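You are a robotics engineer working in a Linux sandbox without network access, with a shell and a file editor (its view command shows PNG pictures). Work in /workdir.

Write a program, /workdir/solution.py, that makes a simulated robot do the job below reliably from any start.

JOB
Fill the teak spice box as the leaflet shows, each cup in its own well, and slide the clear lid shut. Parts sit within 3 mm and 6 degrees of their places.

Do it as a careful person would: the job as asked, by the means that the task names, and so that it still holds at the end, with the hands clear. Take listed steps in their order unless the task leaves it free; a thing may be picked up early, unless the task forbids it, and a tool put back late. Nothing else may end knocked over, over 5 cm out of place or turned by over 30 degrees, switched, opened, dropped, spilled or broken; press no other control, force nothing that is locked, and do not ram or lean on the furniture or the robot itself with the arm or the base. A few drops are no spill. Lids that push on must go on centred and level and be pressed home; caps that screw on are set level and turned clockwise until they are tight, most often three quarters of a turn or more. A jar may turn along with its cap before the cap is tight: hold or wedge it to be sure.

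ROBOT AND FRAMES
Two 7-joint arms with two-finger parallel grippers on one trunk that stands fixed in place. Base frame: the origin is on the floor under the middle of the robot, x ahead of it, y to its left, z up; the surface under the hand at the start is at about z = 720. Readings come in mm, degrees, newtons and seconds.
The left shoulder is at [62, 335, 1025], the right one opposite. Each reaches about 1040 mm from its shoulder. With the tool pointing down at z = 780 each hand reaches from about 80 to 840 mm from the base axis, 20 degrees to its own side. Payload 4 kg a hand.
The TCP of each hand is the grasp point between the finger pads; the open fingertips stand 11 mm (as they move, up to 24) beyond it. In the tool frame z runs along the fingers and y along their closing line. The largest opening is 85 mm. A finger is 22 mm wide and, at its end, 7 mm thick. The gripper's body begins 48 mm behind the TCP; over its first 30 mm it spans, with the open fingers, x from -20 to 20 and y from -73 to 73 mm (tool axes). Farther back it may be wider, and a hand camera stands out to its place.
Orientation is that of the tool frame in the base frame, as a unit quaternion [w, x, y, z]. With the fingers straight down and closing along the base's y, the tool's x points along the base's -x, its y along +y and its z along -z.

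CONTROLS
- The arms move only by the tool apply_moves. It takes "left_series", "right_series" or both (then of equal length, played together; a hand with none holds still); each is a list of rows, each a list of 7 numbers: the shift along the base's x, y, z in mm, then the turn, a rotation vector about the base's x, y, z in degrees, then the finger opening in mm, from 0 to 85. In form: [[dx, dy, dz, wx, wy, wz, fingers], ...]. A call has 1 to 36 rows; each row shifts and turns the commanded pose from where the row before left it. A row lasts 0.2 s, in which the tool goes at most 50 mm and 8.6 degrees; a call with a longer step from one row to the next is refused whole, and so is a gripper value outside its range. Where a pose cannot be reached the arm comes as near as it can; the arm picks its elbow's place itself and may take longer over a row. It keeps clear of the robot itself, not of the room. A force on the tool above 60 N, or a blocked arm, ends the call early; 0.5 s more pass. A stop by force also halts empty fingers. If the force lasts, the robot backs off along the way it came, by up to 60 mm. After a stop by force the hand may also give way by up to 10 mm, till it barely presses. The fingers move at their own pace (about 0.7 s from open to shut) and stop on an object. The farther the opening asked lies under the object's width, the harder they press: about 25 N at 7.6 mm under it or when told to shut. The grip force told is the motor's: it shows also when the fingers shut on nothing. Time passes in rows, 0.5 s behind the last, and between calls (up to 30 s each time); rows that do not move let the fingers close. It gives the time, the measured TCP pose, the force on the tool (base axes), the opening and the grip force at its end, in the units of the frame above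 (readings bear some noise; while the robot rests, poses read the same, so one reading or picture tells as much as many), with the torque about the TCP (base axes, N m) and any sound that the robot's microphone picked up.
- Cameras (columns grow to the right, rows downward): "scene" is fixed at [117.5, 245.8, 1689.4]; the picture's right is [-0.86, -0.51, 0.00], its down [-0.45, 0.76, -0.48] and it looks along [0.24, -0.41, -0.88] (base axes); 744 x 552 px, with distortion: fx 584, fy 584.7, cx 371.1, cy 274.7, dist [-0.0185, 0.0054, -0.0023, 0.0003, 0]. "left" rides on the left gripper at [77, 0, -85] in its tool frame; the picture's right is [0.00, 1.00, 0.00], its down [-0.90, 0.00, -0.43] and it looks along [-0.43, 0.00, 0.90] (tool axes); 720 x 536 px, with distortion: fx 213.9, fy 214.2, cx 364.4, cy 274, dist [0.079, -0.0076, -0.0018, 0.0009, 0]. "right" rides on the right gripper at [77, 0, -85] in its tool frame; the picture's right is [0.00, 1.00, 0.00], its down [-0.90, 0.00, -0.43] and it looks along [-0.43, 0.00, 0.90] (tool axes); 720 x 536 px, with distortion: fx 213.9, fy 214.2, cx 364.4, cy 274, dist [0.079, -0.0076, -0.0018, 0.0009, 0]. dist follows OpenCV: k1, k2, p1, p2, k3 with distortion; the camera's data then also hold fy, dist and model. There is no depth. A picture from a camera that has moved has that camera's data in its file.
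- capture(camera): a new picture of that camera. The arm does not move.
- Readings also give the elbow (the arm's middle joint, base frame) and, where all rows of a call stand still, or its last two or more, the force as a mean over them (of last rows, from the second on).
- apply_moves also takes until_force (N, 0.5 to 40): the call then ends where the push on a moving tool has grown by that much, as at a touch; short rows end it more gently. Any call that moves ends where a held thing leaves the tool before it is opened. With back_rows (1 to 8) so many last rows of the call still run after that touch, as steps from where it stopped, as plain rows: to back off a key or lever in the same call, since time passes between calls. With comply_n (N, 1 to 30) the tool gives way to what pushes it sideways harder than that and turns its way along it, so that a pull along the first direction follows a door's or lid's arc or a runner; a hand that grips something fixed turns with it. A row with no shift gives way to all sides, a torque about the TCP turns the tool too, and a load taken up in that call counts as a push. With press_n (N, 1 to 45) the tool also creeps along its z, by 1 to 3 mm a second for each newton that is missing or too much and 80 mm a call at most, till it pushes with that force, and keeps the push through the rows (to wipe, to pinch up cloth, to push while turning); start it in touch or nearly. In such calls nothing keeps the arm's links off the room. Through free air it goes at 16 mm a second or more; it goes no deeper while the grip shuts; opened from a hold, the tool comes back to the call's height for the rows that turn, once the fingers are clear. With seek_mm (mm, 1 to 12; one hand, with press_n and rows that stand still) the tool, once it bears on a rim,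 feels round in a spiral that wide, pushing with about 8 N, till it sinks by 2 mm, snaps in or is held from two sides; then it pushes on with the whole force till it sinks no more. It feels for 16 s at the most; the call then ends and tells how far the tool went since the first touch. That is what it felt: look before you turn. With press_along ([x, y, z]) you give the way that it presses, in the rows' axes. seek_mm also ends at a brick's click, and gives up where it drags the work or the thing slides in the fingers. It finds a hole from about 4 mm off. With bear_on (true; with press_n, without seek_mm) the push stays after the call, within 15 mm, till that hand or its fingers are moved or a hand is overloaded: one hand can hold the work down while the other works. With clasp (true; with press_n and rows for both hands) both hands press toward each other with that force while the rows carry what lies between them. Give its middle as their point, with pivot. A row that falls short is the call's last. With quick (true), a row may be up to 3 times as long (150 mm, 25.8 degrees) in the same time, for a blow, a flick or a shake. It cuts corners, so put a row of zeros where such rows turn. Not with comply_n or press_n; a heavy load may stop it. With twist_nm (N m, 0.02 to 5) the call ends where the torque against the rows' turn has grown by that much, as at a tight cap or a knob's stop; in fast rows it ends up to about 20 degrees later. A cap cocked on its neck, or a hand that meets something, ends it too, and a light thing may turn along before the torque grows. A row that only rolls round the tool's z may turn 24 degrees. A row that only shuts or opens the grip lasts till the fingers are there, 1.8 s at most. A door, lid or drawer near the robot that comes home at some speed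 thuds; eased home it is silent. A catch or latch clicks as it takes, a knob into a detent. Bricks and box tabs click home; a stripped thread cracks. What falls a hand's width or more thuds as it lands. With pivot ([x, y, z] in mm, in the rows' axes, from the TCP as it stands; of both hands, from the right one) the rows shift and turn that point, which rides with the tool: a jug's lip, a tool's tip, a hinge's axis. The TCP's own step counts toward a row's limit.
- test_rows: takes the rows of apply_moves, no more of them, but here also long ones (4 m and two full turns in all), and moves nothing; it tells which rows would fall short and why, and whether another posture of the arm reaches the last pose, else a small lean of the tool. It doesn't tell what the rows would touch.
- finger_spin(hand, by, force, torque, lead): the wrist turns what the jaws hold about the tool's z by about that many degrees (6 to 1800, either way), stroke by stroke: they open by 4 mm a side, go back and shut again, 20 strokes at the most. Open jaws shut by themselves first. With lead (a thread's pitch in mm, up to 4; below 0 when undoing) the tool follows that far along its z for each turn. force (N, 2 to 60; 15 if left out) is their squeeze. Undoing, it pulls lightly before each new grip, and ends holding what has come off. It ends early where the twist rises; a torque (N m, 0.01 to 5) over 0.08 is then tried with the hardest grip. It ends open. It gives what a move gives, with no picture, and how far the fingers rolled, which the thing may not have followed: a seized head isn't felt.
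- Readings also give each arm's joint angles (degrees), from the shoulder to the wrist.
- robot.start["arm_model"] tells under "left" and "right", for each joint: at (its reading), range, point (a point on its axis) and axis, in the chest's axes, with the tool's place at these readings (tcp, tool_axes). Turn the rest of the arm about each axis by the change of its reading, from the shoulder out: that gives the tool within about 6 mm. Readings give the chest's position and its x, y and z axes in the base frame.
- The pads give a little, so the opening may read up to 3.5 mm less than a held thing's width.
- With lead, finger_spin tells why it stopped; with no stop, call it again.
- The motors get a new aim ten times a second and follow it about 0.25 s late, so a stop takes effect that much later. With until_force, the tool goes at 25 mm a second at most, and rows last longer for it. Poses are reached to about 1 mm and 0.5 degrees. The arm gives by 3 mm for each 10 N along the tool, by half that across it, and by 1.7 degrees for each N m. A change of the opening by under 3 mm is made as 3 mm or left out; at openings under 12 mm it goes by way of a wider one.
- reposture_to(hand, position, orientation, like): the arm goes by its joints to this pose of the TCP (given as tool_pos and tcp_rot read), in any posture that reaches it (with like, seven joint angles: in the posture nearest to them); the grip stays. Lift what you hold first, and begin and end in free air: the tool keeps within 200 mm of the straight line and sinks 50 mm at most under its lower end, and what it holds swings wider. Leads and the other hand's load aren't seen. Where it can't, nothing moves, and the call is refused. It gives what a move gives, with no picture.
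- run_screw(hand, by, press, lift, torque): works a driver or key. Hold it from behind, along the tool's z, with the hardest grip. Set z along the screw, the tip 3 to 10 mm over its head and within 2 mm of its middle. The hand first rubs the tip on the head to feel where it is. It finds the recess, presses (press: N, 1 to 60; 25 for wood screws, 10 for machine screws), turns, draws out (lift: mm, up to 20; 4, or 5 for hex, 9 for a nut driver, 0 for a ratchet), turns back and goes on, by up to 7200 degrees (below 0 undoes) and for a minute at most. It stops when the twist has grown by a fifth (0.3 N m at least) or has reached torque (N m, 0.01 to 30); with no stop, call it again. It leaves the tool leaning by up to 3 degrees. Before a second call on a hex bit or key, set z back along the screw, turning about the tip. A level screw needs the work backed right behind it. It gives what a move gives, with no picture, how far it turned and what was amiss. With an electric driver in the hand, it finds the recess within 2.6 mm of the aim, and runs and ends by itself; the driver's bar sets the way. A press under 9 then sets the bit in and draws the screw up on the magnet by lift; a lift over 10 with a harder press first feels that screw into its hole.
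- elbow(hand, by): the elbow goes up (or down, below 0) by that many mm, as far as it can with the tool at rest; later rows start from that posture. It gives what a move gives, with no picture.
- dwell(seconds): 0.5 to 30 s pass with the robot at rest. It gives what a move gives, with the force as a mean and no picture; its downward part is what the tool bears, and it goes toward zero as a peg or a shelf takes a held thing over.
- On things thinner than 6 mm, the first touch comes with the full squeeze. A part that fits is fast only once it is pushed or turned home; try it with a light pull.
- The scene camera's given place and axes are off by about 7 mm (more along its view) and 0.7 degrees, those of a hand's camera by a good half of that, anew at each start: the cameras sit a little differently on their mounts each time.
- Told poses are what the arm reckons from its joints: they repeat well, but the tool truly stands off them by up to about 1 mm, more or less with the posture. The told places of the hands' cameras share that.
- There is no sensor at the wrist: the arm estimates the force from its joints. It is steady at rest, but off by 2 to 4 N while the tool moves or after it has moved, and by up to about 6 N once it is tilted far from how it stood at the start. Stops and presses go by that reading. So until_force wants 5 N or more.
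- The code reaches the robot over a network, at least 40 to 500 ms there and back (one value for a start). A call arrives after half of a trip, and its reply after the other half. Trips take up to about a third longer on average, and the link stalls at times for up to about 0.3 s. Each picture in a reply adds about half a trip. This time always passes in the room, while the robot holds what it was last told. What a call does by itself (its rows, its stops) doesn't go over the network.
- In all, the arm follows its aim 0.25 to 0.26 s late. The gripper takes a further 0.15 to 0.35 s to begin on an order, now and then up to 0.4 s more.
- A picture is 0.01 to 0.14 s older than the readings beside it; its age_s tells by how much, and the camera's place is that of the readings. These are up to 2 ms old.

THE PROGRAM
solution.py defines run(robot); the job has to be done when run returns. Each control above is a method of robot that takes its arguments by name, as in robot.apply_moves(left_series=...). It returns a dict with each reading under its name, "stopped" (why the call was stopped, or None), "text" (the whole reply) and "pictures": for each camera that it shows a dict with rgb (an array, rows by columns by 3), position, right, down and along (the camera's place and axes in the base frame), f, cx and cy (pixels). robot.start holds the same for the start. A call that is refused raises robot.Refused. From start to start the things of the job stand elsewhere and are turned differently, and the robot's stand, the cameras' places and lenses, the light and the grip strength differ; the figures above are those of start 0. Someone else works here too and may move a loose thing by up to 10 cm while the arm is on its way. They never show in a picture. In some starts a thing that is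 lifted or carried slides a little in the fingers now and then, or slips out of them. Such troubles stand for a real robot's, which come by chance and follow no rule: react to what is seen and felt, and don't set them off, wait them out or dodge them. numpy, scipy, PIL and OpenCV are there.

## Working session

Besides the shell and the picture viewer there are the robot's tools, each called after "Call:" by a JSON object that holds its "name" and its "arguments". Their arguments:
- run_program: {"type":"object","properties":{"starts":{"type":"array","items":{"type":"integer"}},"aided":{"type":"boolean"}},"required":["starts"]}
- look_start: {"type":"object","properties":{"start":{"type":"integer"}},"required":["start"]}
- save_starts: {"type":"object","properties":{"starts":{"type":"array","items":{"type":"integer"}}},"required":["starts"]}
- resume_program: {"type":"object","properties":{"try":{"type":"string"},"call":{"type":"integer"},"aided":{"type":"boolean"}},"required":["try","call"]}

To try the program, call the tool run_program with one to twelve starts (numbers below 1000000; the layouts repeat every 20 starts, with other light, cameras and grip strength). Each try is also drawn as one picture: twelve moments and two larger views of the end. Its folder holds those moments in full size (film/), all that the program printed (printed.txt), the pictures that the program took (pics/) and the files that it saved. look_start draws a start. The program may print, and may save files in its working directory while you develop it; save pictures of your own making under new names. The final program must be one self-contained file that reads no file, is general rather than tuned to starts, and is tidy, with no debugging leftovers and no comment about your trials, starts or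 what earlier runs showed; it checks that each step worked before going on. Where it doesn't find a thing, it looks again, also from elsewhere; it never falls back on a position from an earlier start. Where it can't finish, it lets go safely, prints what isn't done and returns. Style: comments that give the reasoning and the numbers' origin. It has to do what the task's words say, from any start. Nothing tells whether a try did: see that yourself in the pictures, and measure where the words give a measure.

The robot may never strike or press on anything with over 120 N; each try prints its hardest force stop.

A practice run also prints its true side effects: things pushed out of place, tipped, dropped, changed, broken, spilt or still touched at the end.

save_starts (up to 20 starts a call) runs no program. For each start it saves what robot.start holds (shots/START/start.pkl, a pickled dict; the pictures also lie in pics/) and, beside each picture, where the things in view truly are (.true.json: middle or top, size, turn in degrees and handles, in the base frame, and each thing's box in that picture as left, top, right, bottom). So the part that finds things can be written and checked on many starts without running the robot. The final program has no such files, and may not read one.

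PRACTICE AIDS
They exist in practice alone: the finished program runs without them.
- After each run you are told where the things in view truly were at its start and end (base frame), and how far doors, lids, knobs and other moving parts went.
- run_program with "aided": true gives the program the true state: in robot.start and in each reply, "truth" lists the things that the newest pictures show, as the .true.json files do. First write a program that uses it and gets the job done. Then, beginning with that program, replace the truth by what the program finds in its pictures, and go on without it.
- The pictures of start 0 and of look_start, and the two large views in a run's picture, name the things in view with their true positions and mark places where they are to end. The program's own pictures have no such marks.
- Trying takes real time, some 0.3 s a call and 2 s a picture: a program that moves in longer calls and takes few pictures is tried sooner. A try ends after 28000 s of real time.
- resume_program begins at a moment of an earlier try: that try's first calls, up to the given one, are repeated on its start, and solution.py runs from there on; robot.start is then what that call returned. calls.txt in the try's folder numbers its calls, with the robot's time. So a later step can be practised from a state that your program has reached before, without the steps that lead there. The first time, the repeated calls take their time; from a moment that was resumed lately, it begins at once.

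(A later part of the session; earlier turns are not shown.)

View /workdir/tmp/sc0.png

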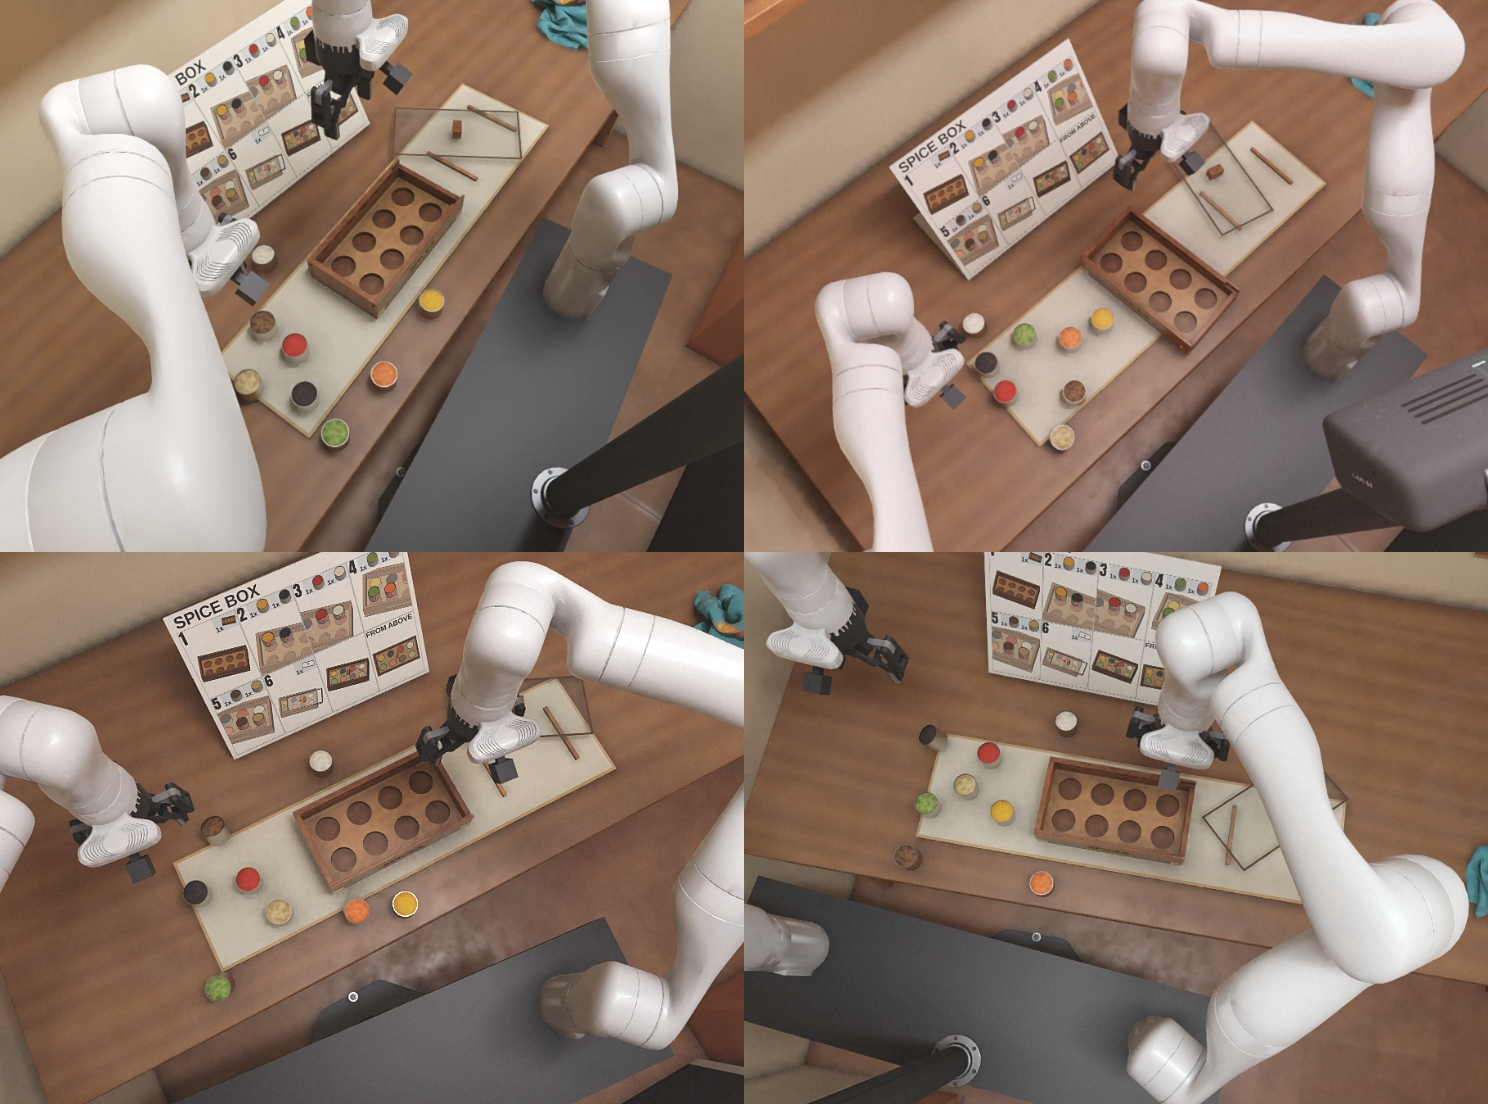

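View /workdir/tmp/sc4.png

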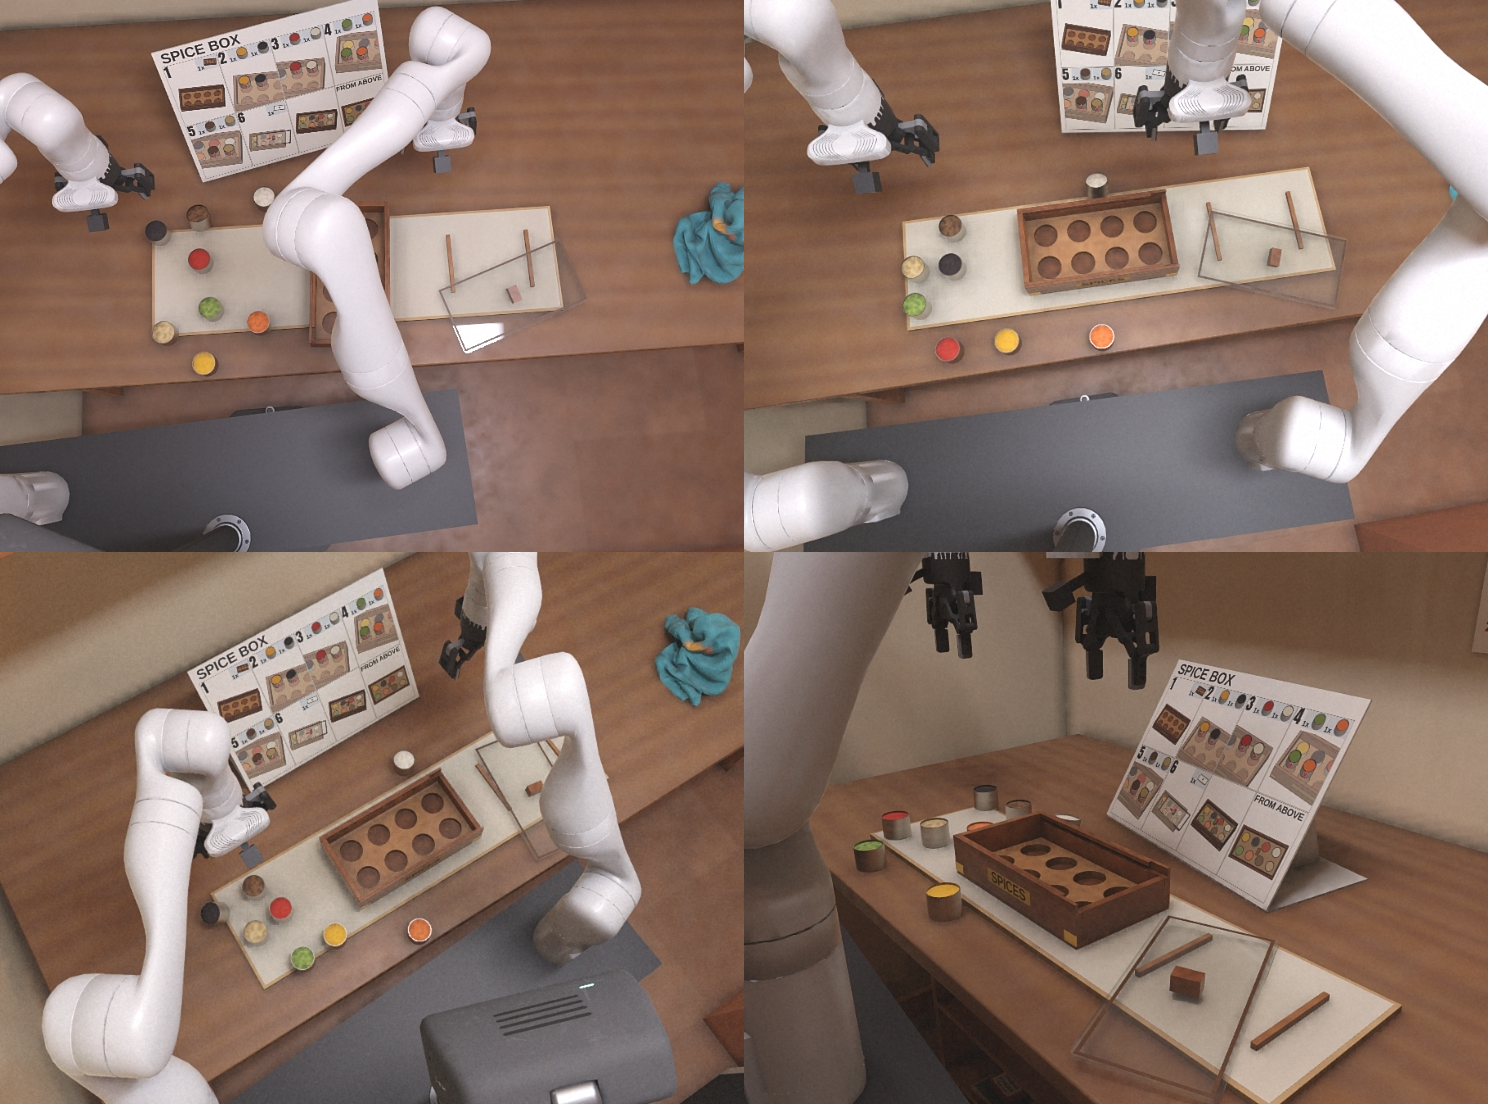

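View /workdir/tmp/sc8.png

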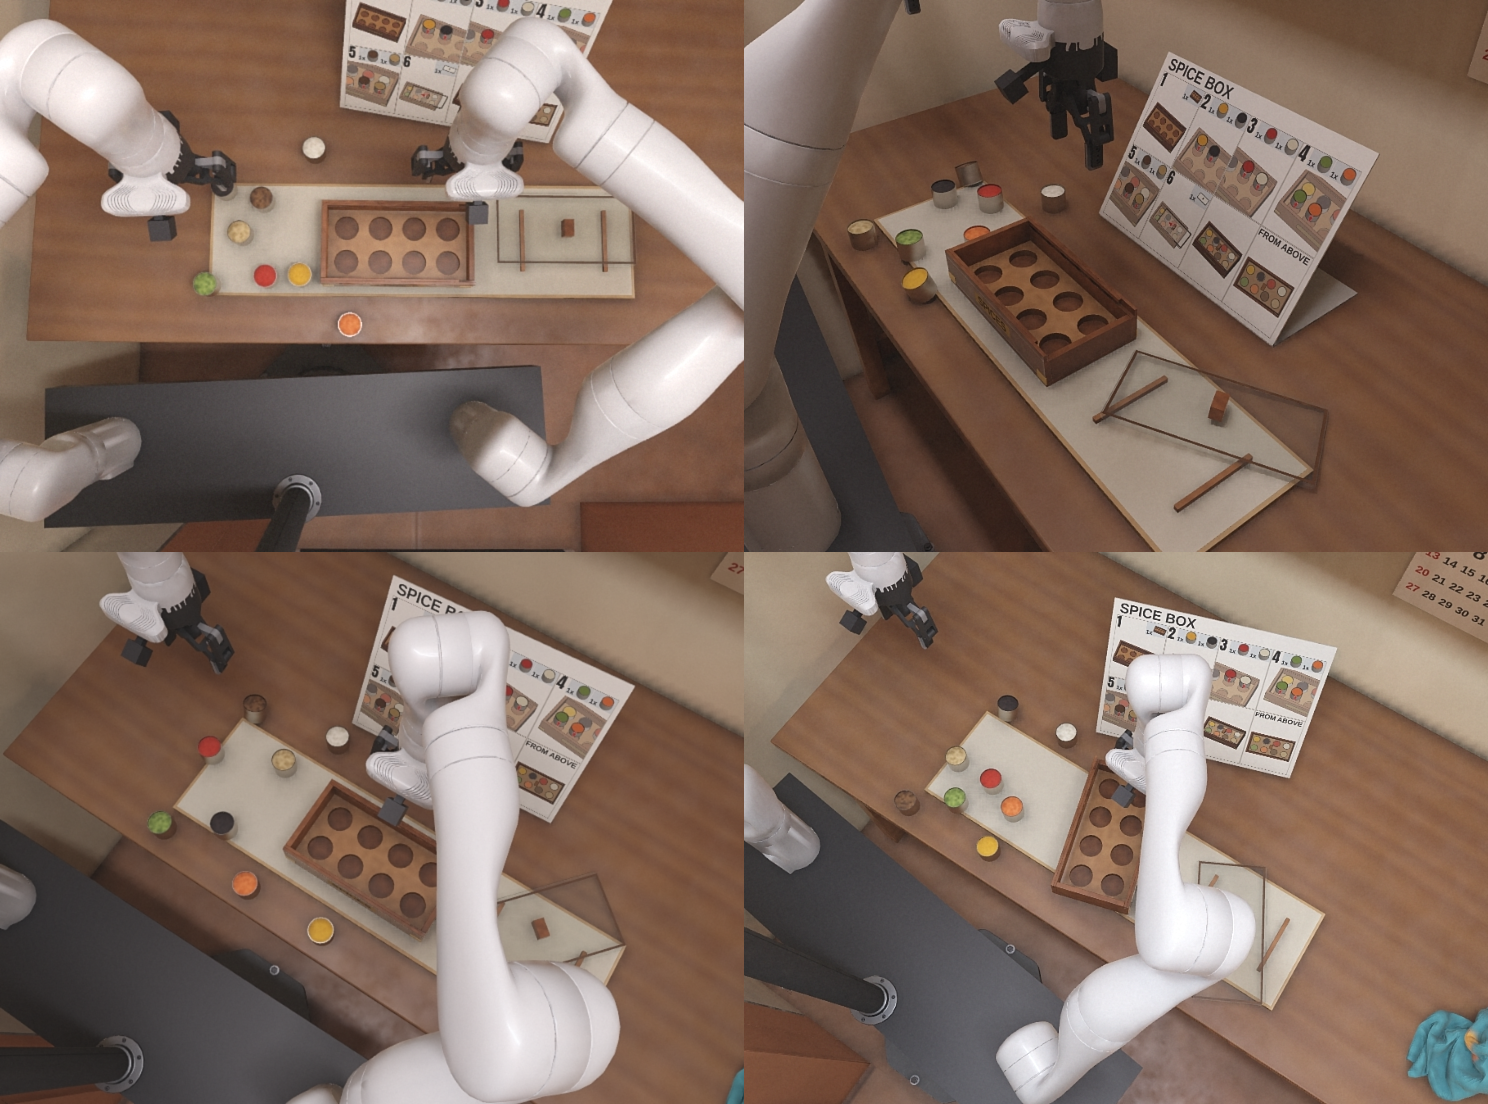

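View /workdir/tmp/sc12.png

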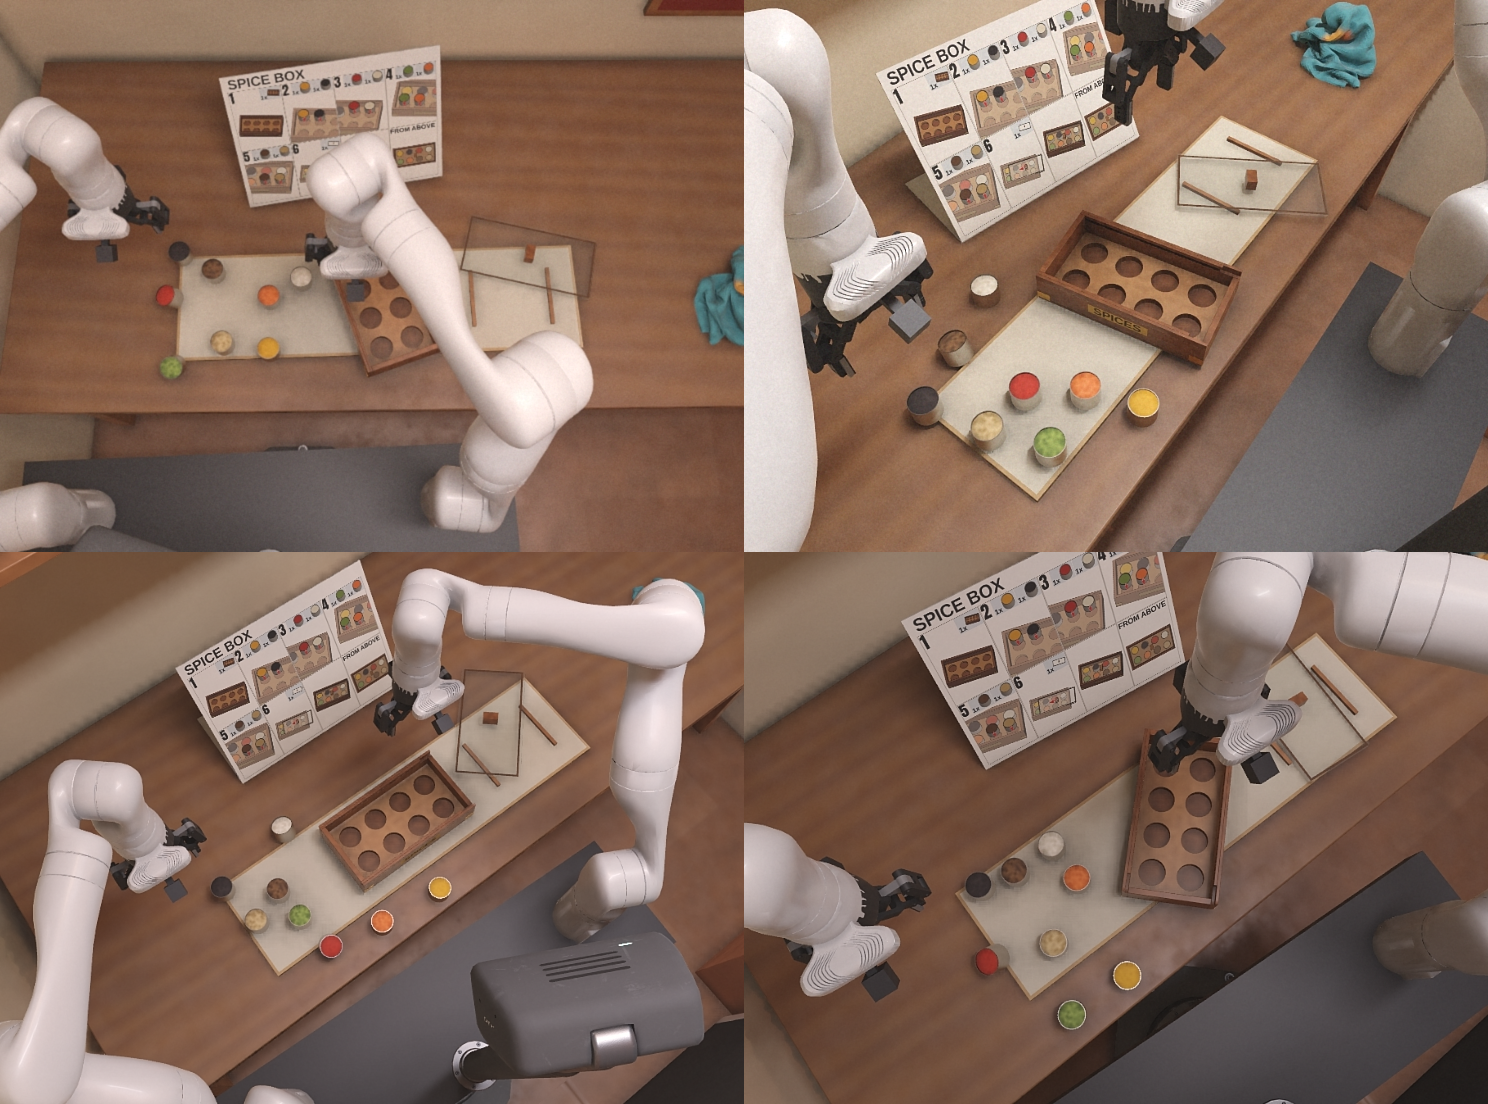

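View /workdir/tmp/sc16.png

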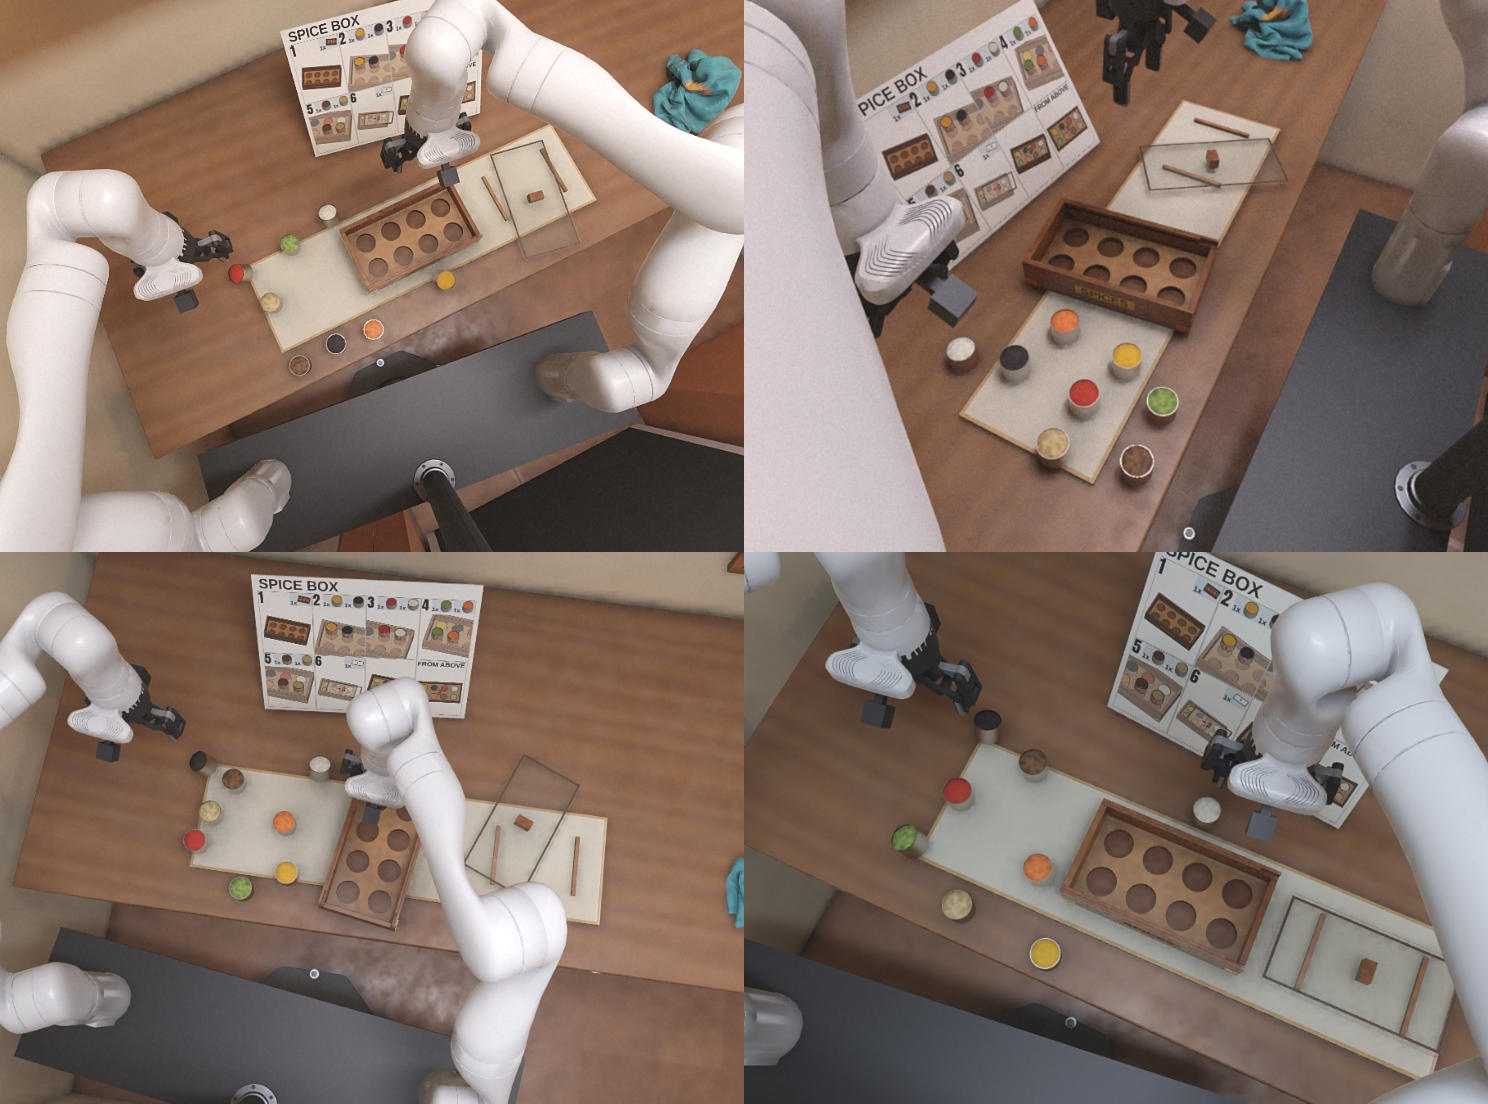

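```bash
cd /workdir; grep cup tmp/all.txt | awk '$10!=0' ; grep cup tmp/all.txt | tr -d '[],' | awk '{print $3}' | sort -n | sed -n '1p;2p;3p;$p';  grep cup tmp/all.txt | tr -d '[],' | awk '{print $4}' | sort -n | sed -n '1p;2p;3p;$p'
```

```text
    coriander cup [330.0, 133.0, 743.0] [44.0, 44.0, 36.0] 115.0 17 [717.0, 769.0]
    fennel cup [310.0, 201.0, 742.0] [44.0, 44.0, 36.0] -32.0 12 [719.0, 765.0]
    lentil cup [344.0, -63.0, 744.0] [44.0, 44.0, 36.0] -84.0 21 [719.0, 769.0]
    cumin cup [572.0, 118.0, 744.0] [44.0, 44.0, 36.0] 49.0 20 [716.0, 771.0]
    mustard cup [508.0, 230.0, 745.0] [44.0, 44.0, 36.0] -74.0 27 [717.0, 772.0]
    cumin cup [567.0, 5.0, 743.0] [44.0, 44.0, 36.0] -159.0 17 [717.0, 769.0]
    urad cup [570.0, -103.0, 744.0] [44.0, 44.0, 36.0] 8.0 22 [718.0, 770.0]
    mustard cup [471.0, 180.0, 745.0] [44.0, 44.0, 36.0] 167.0 26 [717.0, 772.0]
    urad cup [553.0, 48.0, 742.0] [44.0, 44.0, 36.0] -129.0 14 [717.0, 767.0]
    turmeric cup [319.0, -3.0, 743.0] [44.0, 44.0, 36.0] 138.0 16 [717.0, 769.0]
    cumin cup [511.0, 258.0, 745.0] [44.0, 44.0, 36.0] 5.0 24 [719.0, 770.0]
    cumin cup [591.0, 175.0, 742.0] [44.0, 44.0, 36.0] 101.0 14 [719.0, 766.0]
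    mustard cup [557.0, 211.0, 742.0] [44.0, 44.0, 36.0] 67.0 13 [718.0, 766.0]
    chilli cup [477.0, 198.0, 743.0] [44.0, 44.0, 36.0] 67.0 19 [717.0, 770.0]
    fennel cup [334.0, 186.0, 743.0] [44.0, 44.0, 36.0] -13.0 18 [718.0, 768.0]
    cumin cup [590.0, 75.0, 742.0] [44.0, 44.0, 36.0] 3.0 14 [719.0, 765.0]
    chilli cup [283.0, 104.0, 743.0] [44.0, 44.0, 36.0] -78.0 18 [718.0, 768.0]
    urad cup [539.0, 55.0, 743.0] [44.0, 44.0, 36.0] -122.0 15 [717.0, 768.0]
    chilli cup [401.0, 239.0, 745.0] [44.0, 44.0, 36.0] 77.0 27 [717.0, 773.0]
    turmeric cup [342.0, -175.0, 744.0] [44.0, 44.0, 36.0] 101.0 22 [719.0, 770.0]
    chilli cup [511.0, 255.0, 745.0] [44.0, 44.0, 36.0] 69.0 26 [716.0, 774.0]
    urad cup [573.0, 22.0, 742.0] [44.0, 44.0, 36.0] -59.0 14 [718.0, 767.0]
    mustard cup [551.0, 296.0, 745.0] [44.0, 44.0, 36.0] -171.0 25 [719.0, 771.0]
    urad cup [604.0, 63.0, 743.0] [44.0, 44.0, 36.0] 2.0 18 [719.0, 768.0]
    mustard cup [588.0, 197.0, 743.0] [44.0, 44.0, 36.0] -22.0 17 [718.0, 768.0]
    fennel cup [373.0, 243.0, 743.0] [44.0, 44.0, 36.0] -3.0 19 [719.0, 768.0]
221.0
256.0
257.0
631.0
-304.0
-192.0
-175.0
296.0
```

```bash
cd /workdir; mkdir -p dev; cat > dev/xlib.py <<'EOF'
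import numpy as np, pickle, cv2, time
from scipy.spatial.transform import Rotation as Rot
def q2R(q): return Rot.from_quat([q[1],q[2],q[3],q[0]]).as_matrix()
def R2q(R):
    x,y,z,w=Rot.from_matrix(R).as_quat(); return [float(w),float(x),float(y),float(z)]
def rv(v): return Rot.from_rotvec(np.radians(v)).as_matrix()
DOWN=np.diag([-1.,1,-1])
def ori(yaw=0,pitch=0,roll=0): return rv([0,0,yaw])@rv([0,-pitch,0])@rv([roll,0,0])@DOWN
class X:
    def __init__(s,robot):
        s.r=robot; s.last=robot.start; s.n=0
        s.open={h:85. for h in('left','right')}
        s.log=[]
    def pose(s,h): return np.array(s.last[h+'_tool_pos'],float),q2R(s.last[h+'_tcp_rot'])
    def rows(s,h,p,R,step=45,o=None):
        p0,R0=s.pose(h); d=np.array(p,float)-p0; w=np.degrees(Rot.from_matrix(R@R0.T).as_rotvec())
        n=int(max(1,np.ceil(np.linalg.norm(d)/step),np.ceil(np.linalg.norm(w)/8)))
        if o is not None: s.open[h]=o
        return [[*map(float,d/n),*map(float,w/n),float(s.open[h])]]*n
    def go(s,h,p,R,step=45,o=None,**k):
        rows=s.rows(h,p,R,step,o)
        for i in range(0,len(rows),36):
            s.last=s.r.apply_moves(**{h+'_series':rows[i:i+36]},**k)
        pp,RR=s.pose(h)
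        print('go',h,np.round(p,1),'err',np.round(pp-p,1),np.round(np.degrees(Rot.from_matrix(RR@R.T).as_rotvec()),2),s.last['stopped'],'F',s.last[h+'_ft_force'],'o',s.last[h+'_opening'],'t',s.last['time_s'],list(s.last.get('pictures',{})))
        return s.last
    def grip(s,h,o,n=1):
        s.open[h]=o
        s.last=s.r.apply_moves(**{h+'_series':[[0,0,0,0,0,0,float(o)]]*n})
        print('grip',o,s.last[h+'_opening'],s.last[h+'_grasp_force'],s.last[h+'_ft_force'],s.last[h+'_tool_pos'])
    def cap(s,h,tag=''):
        r=s.r.capture(camera=h); s.n+=1
        pickle.dump(r,open(f'cap{s.n:03d}_{h}{tag}.pkl','wb'))
        return r
    def camgo(s,h,target,dist,R):
        al=R@np.array([-0.43,0,0.903]); c=np.array(target)-al*dist
        return s.go(h,c-R@np.array([77,0,-85.]),R)
EOF
cat > dev/x1.py <<'EOF'
def run(robot):
    x=X(robot)
    print([m for m in dir(robot) if not m.startswith('_')])
    T={t['name']:t for t in robot.start['truth']} if isinstance(robot.start['truth'],list) else robot.start['truth']
    print(T)
    h='right'
    x.go('left',[350,350,1050],ori())
    print(x.last['text'])
    r=x.cap('scene'); print(r.keys()); print(r['text'])
    # leaflet
    for dy,dz in((0,0),(90,-50),(-110,-70)):
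        x.camgo(h,[705-dy*-0.25,-335+dy,850+dz],230 if dy==0 else 185,ori(-14,25)); x.cap(h,'leaf')
    x.go(h,[450,-270,1000],ori(-6))
    for yaw in(-6,-96,84):
        x.camgo(h,[398,-269,760],250,ori(yaw,-12)); x.cap(h,'box')
    # open end
    x.go(h,[398,-420,900],ori(84,0))
    x.camgo(h,[384,-408,780],150,ori(84,15)); x.cap(h,'end')
    x.camgo(h,[450,-415,780],150,ori(84,15)); x.cap(h,'end')
    x.go(h,[398,-420,950],ori(0,0))
    x.camgo(h,[455,-390,780],150,ori(-6,15)); x.cap(h,'end')
    x.go(h,[405,-573,950],ori(0,0))
    x.camgo(h,[405,-573,745],200,ori(27,0)); x.cap(h,'lid')
    x.camgo(h,[405,-573,745],200,ori(-63,0)); x.cap(h,'lid')
    x.camgo(h,[405,-573,750],150,ori(-63,10)); x.cap(h,'lid')
    x.go(h,[405,-573,950],ori(0,0))
    print(x.last['text'])
EOF
cat dev/xlib.py dev/x1.py > solution.py
```

```text
(no output)
```

Call:
{"name": "run_program", "arguments": {"starts": [0], "aided": true}}

```text
start 0: the program ran to its end; ended at 42 s after 31 calls; force stops 0; side effects: none; picture: runs/002_start0/film.png
truly, at the start (base frame, mm): teak spice box middle [398.0, -269.0, 759.0], turned -96.0 degrees; turmeric cup middle [265.0, -192.0, 738.0], turned -154.0 degrees; mustard cup middle [364.0, 64.0, 747.0], turned 5.0 degrees; chilli cup middle [425.0, 2.0, 747.0], turned -96.0 degrees; urad cup middle [580.0, -120.0, 738.0], turned 60.0 degrees; fennel cup middle [289.0, 91.0, 738.0], turned -129.0 degrees; lentil cup middle [270.0, -32.0, 738.0], turned -105.0 degrees; cumin cup middle [496.0, -5.0, 747.0], turned -96.0 degrees; coriander cup middle [456.0, 94.0, 747.0], turned -149.0 degrees; clear sliding lid middle [405.0, -573.0, 749.0], turned 27.0 degrees; spice box board middle [395.0, -304.0, 728.0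], turned -96.0 degrees; spice box leaflet middle [729.0, -337.0, 853.0], turned -104.0 degrees
truly, at the end (base frame, mm): teak spice box middle [398.0, -269.0, 759.0], turned -96.0 degrees; turmeric cup middle [265.0, -192.0, 738.0], turned -154.0 degrees; mustard cup middle [364.0, 64.0, 747.0], turned 5.0 degrees; chilli cup middle [425.0, 2.0, 747.0], turned -96.0 degrees; urad cup middle [580.0, -120.0, 738.0], turned 60.0 degrees; fennel cup middle [289.0, 91.0, 738.0], turned -129.0 degrees; lentil cup middle [270.0, -32.0, 738.0], turned -105.0 degrees; cumin cup middle [496.0, -5.0, 747.0], turned -96.0 degrees; coriander cup middle [456.0, 94.0, 747.0], turned -149.0 degrees; clear sliding lid middle [405.0, -573.0, 749.0], turned 27.0 degrees; spice box board middle [395.0, -304.0, 728.0], turned -96.0 degrees; spice box leaflet middle [729.0, -337.0, 853.0], turned -104.0 degrees
 0.1 0.7] [0.14 0.08 0.14] None F [0.0, 0.9, 0.3] o 85.3 t 9.1 []
go right [ 641.6 -436.1  853.3] err [0.6 1.1 0.2] [-0.18  0.   -0.04] None F [1.2, 0.4, -1.2] o 85.3 t 11.5 []
go right [ 450 -270 1000] err [-1.3 -0.2 -1.5] [-0.13 -0.22 -0.31] None F [0.0, 0.8, -0.6] o 85.3 t 14.3 []
go right [ 397.4 -268.9  904. ] err [-0.4  0.1  0.3] [ 0.08 -0.16  0.23] None F [-0.7, -0.2, -0.2] o 85.3 t 15.5 []
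go right [ 398.1 -268.4  904. ] err [ 0.8 -0.9  0.4] [ 0.2   0.01 -0.36] None F [0.2, 0.2, -0.3] o 85.3 t 18.6 []
go right [ 397.9 -269.6  904. ] err [0.5 0.5 0.7] [-0.11 -0.07 -0.1 ] None F [0.0, -0.7, -0.3] o 85.3 t 23.9 []
go right [ 398 -420  900] err [ 0.5 -0.5  0.1] [ 0.16 -0.01  0.25] None F [0.5, 0.8, -1.1] o 85.3 t 25.4 []
go right [ 383.9 -409.   832. ] err [-0.3  0.7  0.1] [-0.11 -0.1  -0.07] None F [0.6, -0.6, -0.9] o 85.3 t 26.4 []
go right [ 449.9 -416.   832. ] err [ 0.4 -0.2 -1. ] [-0.02  0.29  0.07] None F [0.2, -1.1, -0.3] o 85.3 t 27.6 []
go right [ 398 -420  950] err [-0.6  0.7  0.7] [-0.23  0.11 -0.11] None F [1.5, -1.4, -1.1] o 85.3 t 30.4 []
go right [ 454.  -389.9  832. ] err [ 0.1  0.4 -1.1] [-0.08  0.04  0.44] None F [0.1, -0.7, 0.4] o 85.3 t 31.8 []
go right [ 405 -573  950] err [-0.3  0.   0.3] [ 0.23 -0.23 -0.46] None F [0.5, 0.6, -1.5] o 85.3 t 33.4 []
go right [ 397.  -577.1  840.6] err [ 0.3 -0.8 -0.3] [-0.22 -0.05  0.18] None F [0.3, -0.3, -1.0] o 85.3 t 35.0 []
go right [ 400.9 -565.   840.6] err [-0.2  0.5  0.5] [0.   0.   0.07] None F [-0.4, -0.3, 0.3] o 85.3 t 38.0 []
go right [ 406.6 -576.2  801.9] err [-0.1  0.8 -0.5] [ 0.14  0.08 -0.17] None F [1.1, 0.5, 0.2] o 85.3 t 39.2 []
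go right [ 405 -573  950] err [-0.1 -0.4  0.4] [-0.11 -0.11  0.23] None F [0.8, -0.5, 0.4] o 85.3 t 41.5 []
time_s: 41.5
left_tool_pos: [349.7, 349.7, 1049.5]
left_tcp_rot: [0.0, -0.001, 1.0, 0.0]
left_ft_force: [-1.8, -0.5, 0.5]
left_moment: [0.0, -0.32, 0.04]
left_opening: 85.3
left_grasp_force: 0.0
left_joint angles: [-89.5, 7.9, -92.0, 106.0, 8.2, 74.5, 175.2]
left_elbow: [47.9, 381.1, 1442.0]
right_tool_pos: [404.9, -573.4, 950.4]
right_tcp_rot: [0.001, -0.002, 1.0, -0.001]
right_ft_force: [0.8, -0.5, 0.4]
right_moment: [-0.07, -0.01, -0.13]
right_opening: 85.3
right_grasp_force: 0.0
right_joint angles: [-1.5, 25.4, 48.2, 100.7, -21.0, 63.2, -123.2]
right_elbow: [245.0, -341.9, 1402.9]
right joints allow a turn about the tool's z of: [90.0, -360.0]
chest position: [-0.1, 0.1, 1024.7]
chest axes: [[1.0, 0.0, 0.0], [0.0, 1.0, 0.0], [0.0, 0.0, 1.0]]
```

```bash
cd /workdir; ls runs/002_start0 runs/002_start0/pics; head -c 5000 runs/002_start0/printed.txt | cut -c1-400; cat runs/002_start0/calls.txt | head -8
```

```text
runs/002_start0:
calls.txt
cap001_scene.pkl
cap002_rightleaf.pkl
cap003_rightleaf.pkl
cap004_rightleaf.pkl
cap005_rightbox.pkl
cap006_rightbox.pkl
cap007_rightbox.pkl
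cap008_rightend.pkl
cap009_rightend.pkl
cap010_rightend.pkl
cap011_rightlid.pkl
cap012_rightlid.pkl
cap013_rightlid.pkl
film
film.png
pics
printed.txt
solution.py

runs/002_start0/pics:
000_left.json
000_left.png
000_right.json
000_right.png
000_scene.json
000_scene.png
003_scene.json
003_scene.png
005_right.json
005_right.png
007_right.json
007_right.png
010_right.json
010_right.png
013_right.json
013_right.png
016_right.json
016_right.png
019_right.json
019_right.png
022_right.json
022_right.png
024_right.json
024_right.png
028_right.json
028_right.png
031_right.json
031_right.png
034_right.json
034_right.png
036_right.json
036_right.png
['Refused', 'start']
{'teak spice box': {'name': 'teak spice box', 'centre': [398.0, -269.0, 759.0], 'size': [282.0, 154.0, 60.0], 'yaw': -96.0, 'tilt': 0, 'foot_top_z': [729.0, 789.0]}, 'turmeric cup': {'name': 'turmeric cup', 'centre': [265.0, -192.0, 738.0], 'size': [44.0, 44.0, 36.0], 'yaw': -154.0, 'tilt': 0, 'foot_top_z': [720.0, 756.0]}, 'mustard cup': {'name': 'mustard cup', 'centre': [364.0, 64.0, 747.0], 'si
go left [ 350  350 1050] err [-0.4 -0.3 -0.4] [0. 0. 0.] None F [-0.7, -0.1, -0.9] o 85.3 t 5.1 []
time_s: 5.1
left_tool_pos: [349.6, 349.7, 1049.6]
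left_tcp_rot: [0.0, 0.0, 1.0, 0.0]
left_ft_force: [-0.7, -0.1, -0.9]
left_moment: [0.04, -0.13, 0.08]
left_opening: 85.3
left_grasp_force: 0.0
left_joint angles: [-89.6, 7.8, -92.0, 106.0, 8.0, 74.5, 175.4]
left_elbow: [48.2, 380.9, 1443.1]
right_tool_pos: [470.1, -274.0, 1038.8]
right_tcp_rot: [0.001, 0.001, 1.0, 0.0]
right_ft_force: [0.1, -0.3, 0.0]
right_moment: [0.03, 0.09, 0.0]
right_opening: 85.3
right_grasp_force: 0.1
right_joint angles: [-39.0, 36.8, -81.6, 88.6, 36.5, 86.0, 136.5]
right_elbow: [245.0, -493.9, 1365.9]
left joints allow a turn about the tool's z of: [70.0, -360.0]
chest position: [-0.1, 0.1, 1024.7]
chest axes: [[1.0, 0.0, 0.0], [0.0, 1.0, 0.0], [0.0, 0.0, 1.0]]
dict_keys(['stopped', 'text', 'taken', 'truth', 'pictures'])
taken
go right [ 635.4 -317.7  951.9] err [-0.1 -0.3 -0.2] [0.03 0.09 0.12] None F [0.5, -0.2, 0.3] o 85.3 t 7.0 []
go right [ 691.6 -236.1  873.3] err [0.3 0.1 0.7] [0.14 0.08 0.14] None F [0.0, 0.9, 0.3] o 85.3 t 9.1 []
go right [ 641.6 -436.1  853.3] err [0.6 1.1 0.2] [-0.18  0.   -0.04] None F [1.2, 0.4, -1.2] o 85.3 t 11.5 []
go right [ 450 -270 1000] err [-1.3 -0.2 -1.5] [-0.13 -0.22 -0.31] None F [0.0, 0.8, -0.6] o 85.3 t 14.3 []
go right [ 397.4 -268.9  904. ] err [-0.4  0.1  0.3] [ 0.08 -0.16  0.23] None F [-0.7, -0.2, -0.2] o 85.3 t 15.5 []
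go right [ 398.1 -268.4  904. ] err [ 0.8 -0.9  0.4] [ 0.2   0.01 -0.36] None F [0.2, 0.2, -0.3] o 85.3 t 18.6 []
go right [ 397.9 -269.6  904. ] err [0.5 0.5 0.7] [-0.11 -0.07 -0.1 ] None F [0.0, -0.7, -0.3] o 85.3 t 23.9 []
go right [ 398 -420  900] err [ 0.5 -0.5  0.1] [ 0.16 -0.01  0.25] None F [0.5, 0.8, -1.1] o 85.3 t 25.4 []
go right [ 383.9 -409.   832. ] err [-0.3  0.7  0.1] [-0.11 -0.1  -0.07] None F [0.6, -0.6, -0.9] o 85.3 t 26.4 []
go right [ 449.9 -416.   832. ] err [ 0.4 -0.2 -1. ] [-0.02  0.29  0.07] None F [0.2, -1.1, -0.3] o 85.3 t 27.6 []
go right [ 398 -420  950] err [-0.6  0.7  0.7] [-0.23  0.11 -0.11] None F [1.5, -1.4, -1.1] o 85.3 t 30.4 []
go right [ 454.  -389.9  832. ] err [ 0.1  0.4 -1.1] [-0.08  0.04  0.44] None F [0.1, -0.7, 0.4] o 85.3 t 31.8 []
go right [ 405 -573  950] err [-0.3  0.   0.3] [ 0.23 -0.23 -0.46] None F [0.5, 0.6, -1.5] o 85.3 t 33.4 []
go right [ 397.  -577.1  840.6] err [ 0.3 -0.8 -0.3] [-0.22 -0.05  0.18] None F [0.3, -0.3, -1.0] o 85.3 t 35.0 []
go right [ 400.9 -565.   840.6] err [-0.2  0.5  0.5] [0.   0.   0.07] None F [-0.4, -0.3, 0.3] o 85.3 t 38.0 []
go right [ 406.6 -576.2  801.9] err [-0.1  0.8 -0.5] [ 0.14  0.08 -0.17] None F [1.1, 0.5, 0.2] o 85.3 t 39.2 []
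go right [ 405 -573  950] err [-0.1 -0.4  0.4] [-0.11 -0.11  0.23] None F [0.8, -0.5, 0.4] o 85.3 t 41.5 []
time_s: 41.5
left_tool_pos: [349.7, 349.7, 1049.5]
left_tcp_rot: [0.0, -0.001, 1.0, 0.0]
left_ft_force: [-1.8, -0.5, 0.5]
left_moment: [0.0, -0.32, 0.04]
left_opening: 85.3
left_grasp_force: 0.0
left_joint angles: [-89.5, 7.9, -92.0, 106.0, 8.2, 74.5, 175.2]
left
1 5.1 s apply_moves
2 5.2 s capture
3 7.0 s apply_moves
4 7.1 s capture
5 9.1 s apply_moves
6 9.1 s capture
7 11.5 s apply_moves
8 11.6 s capture
```

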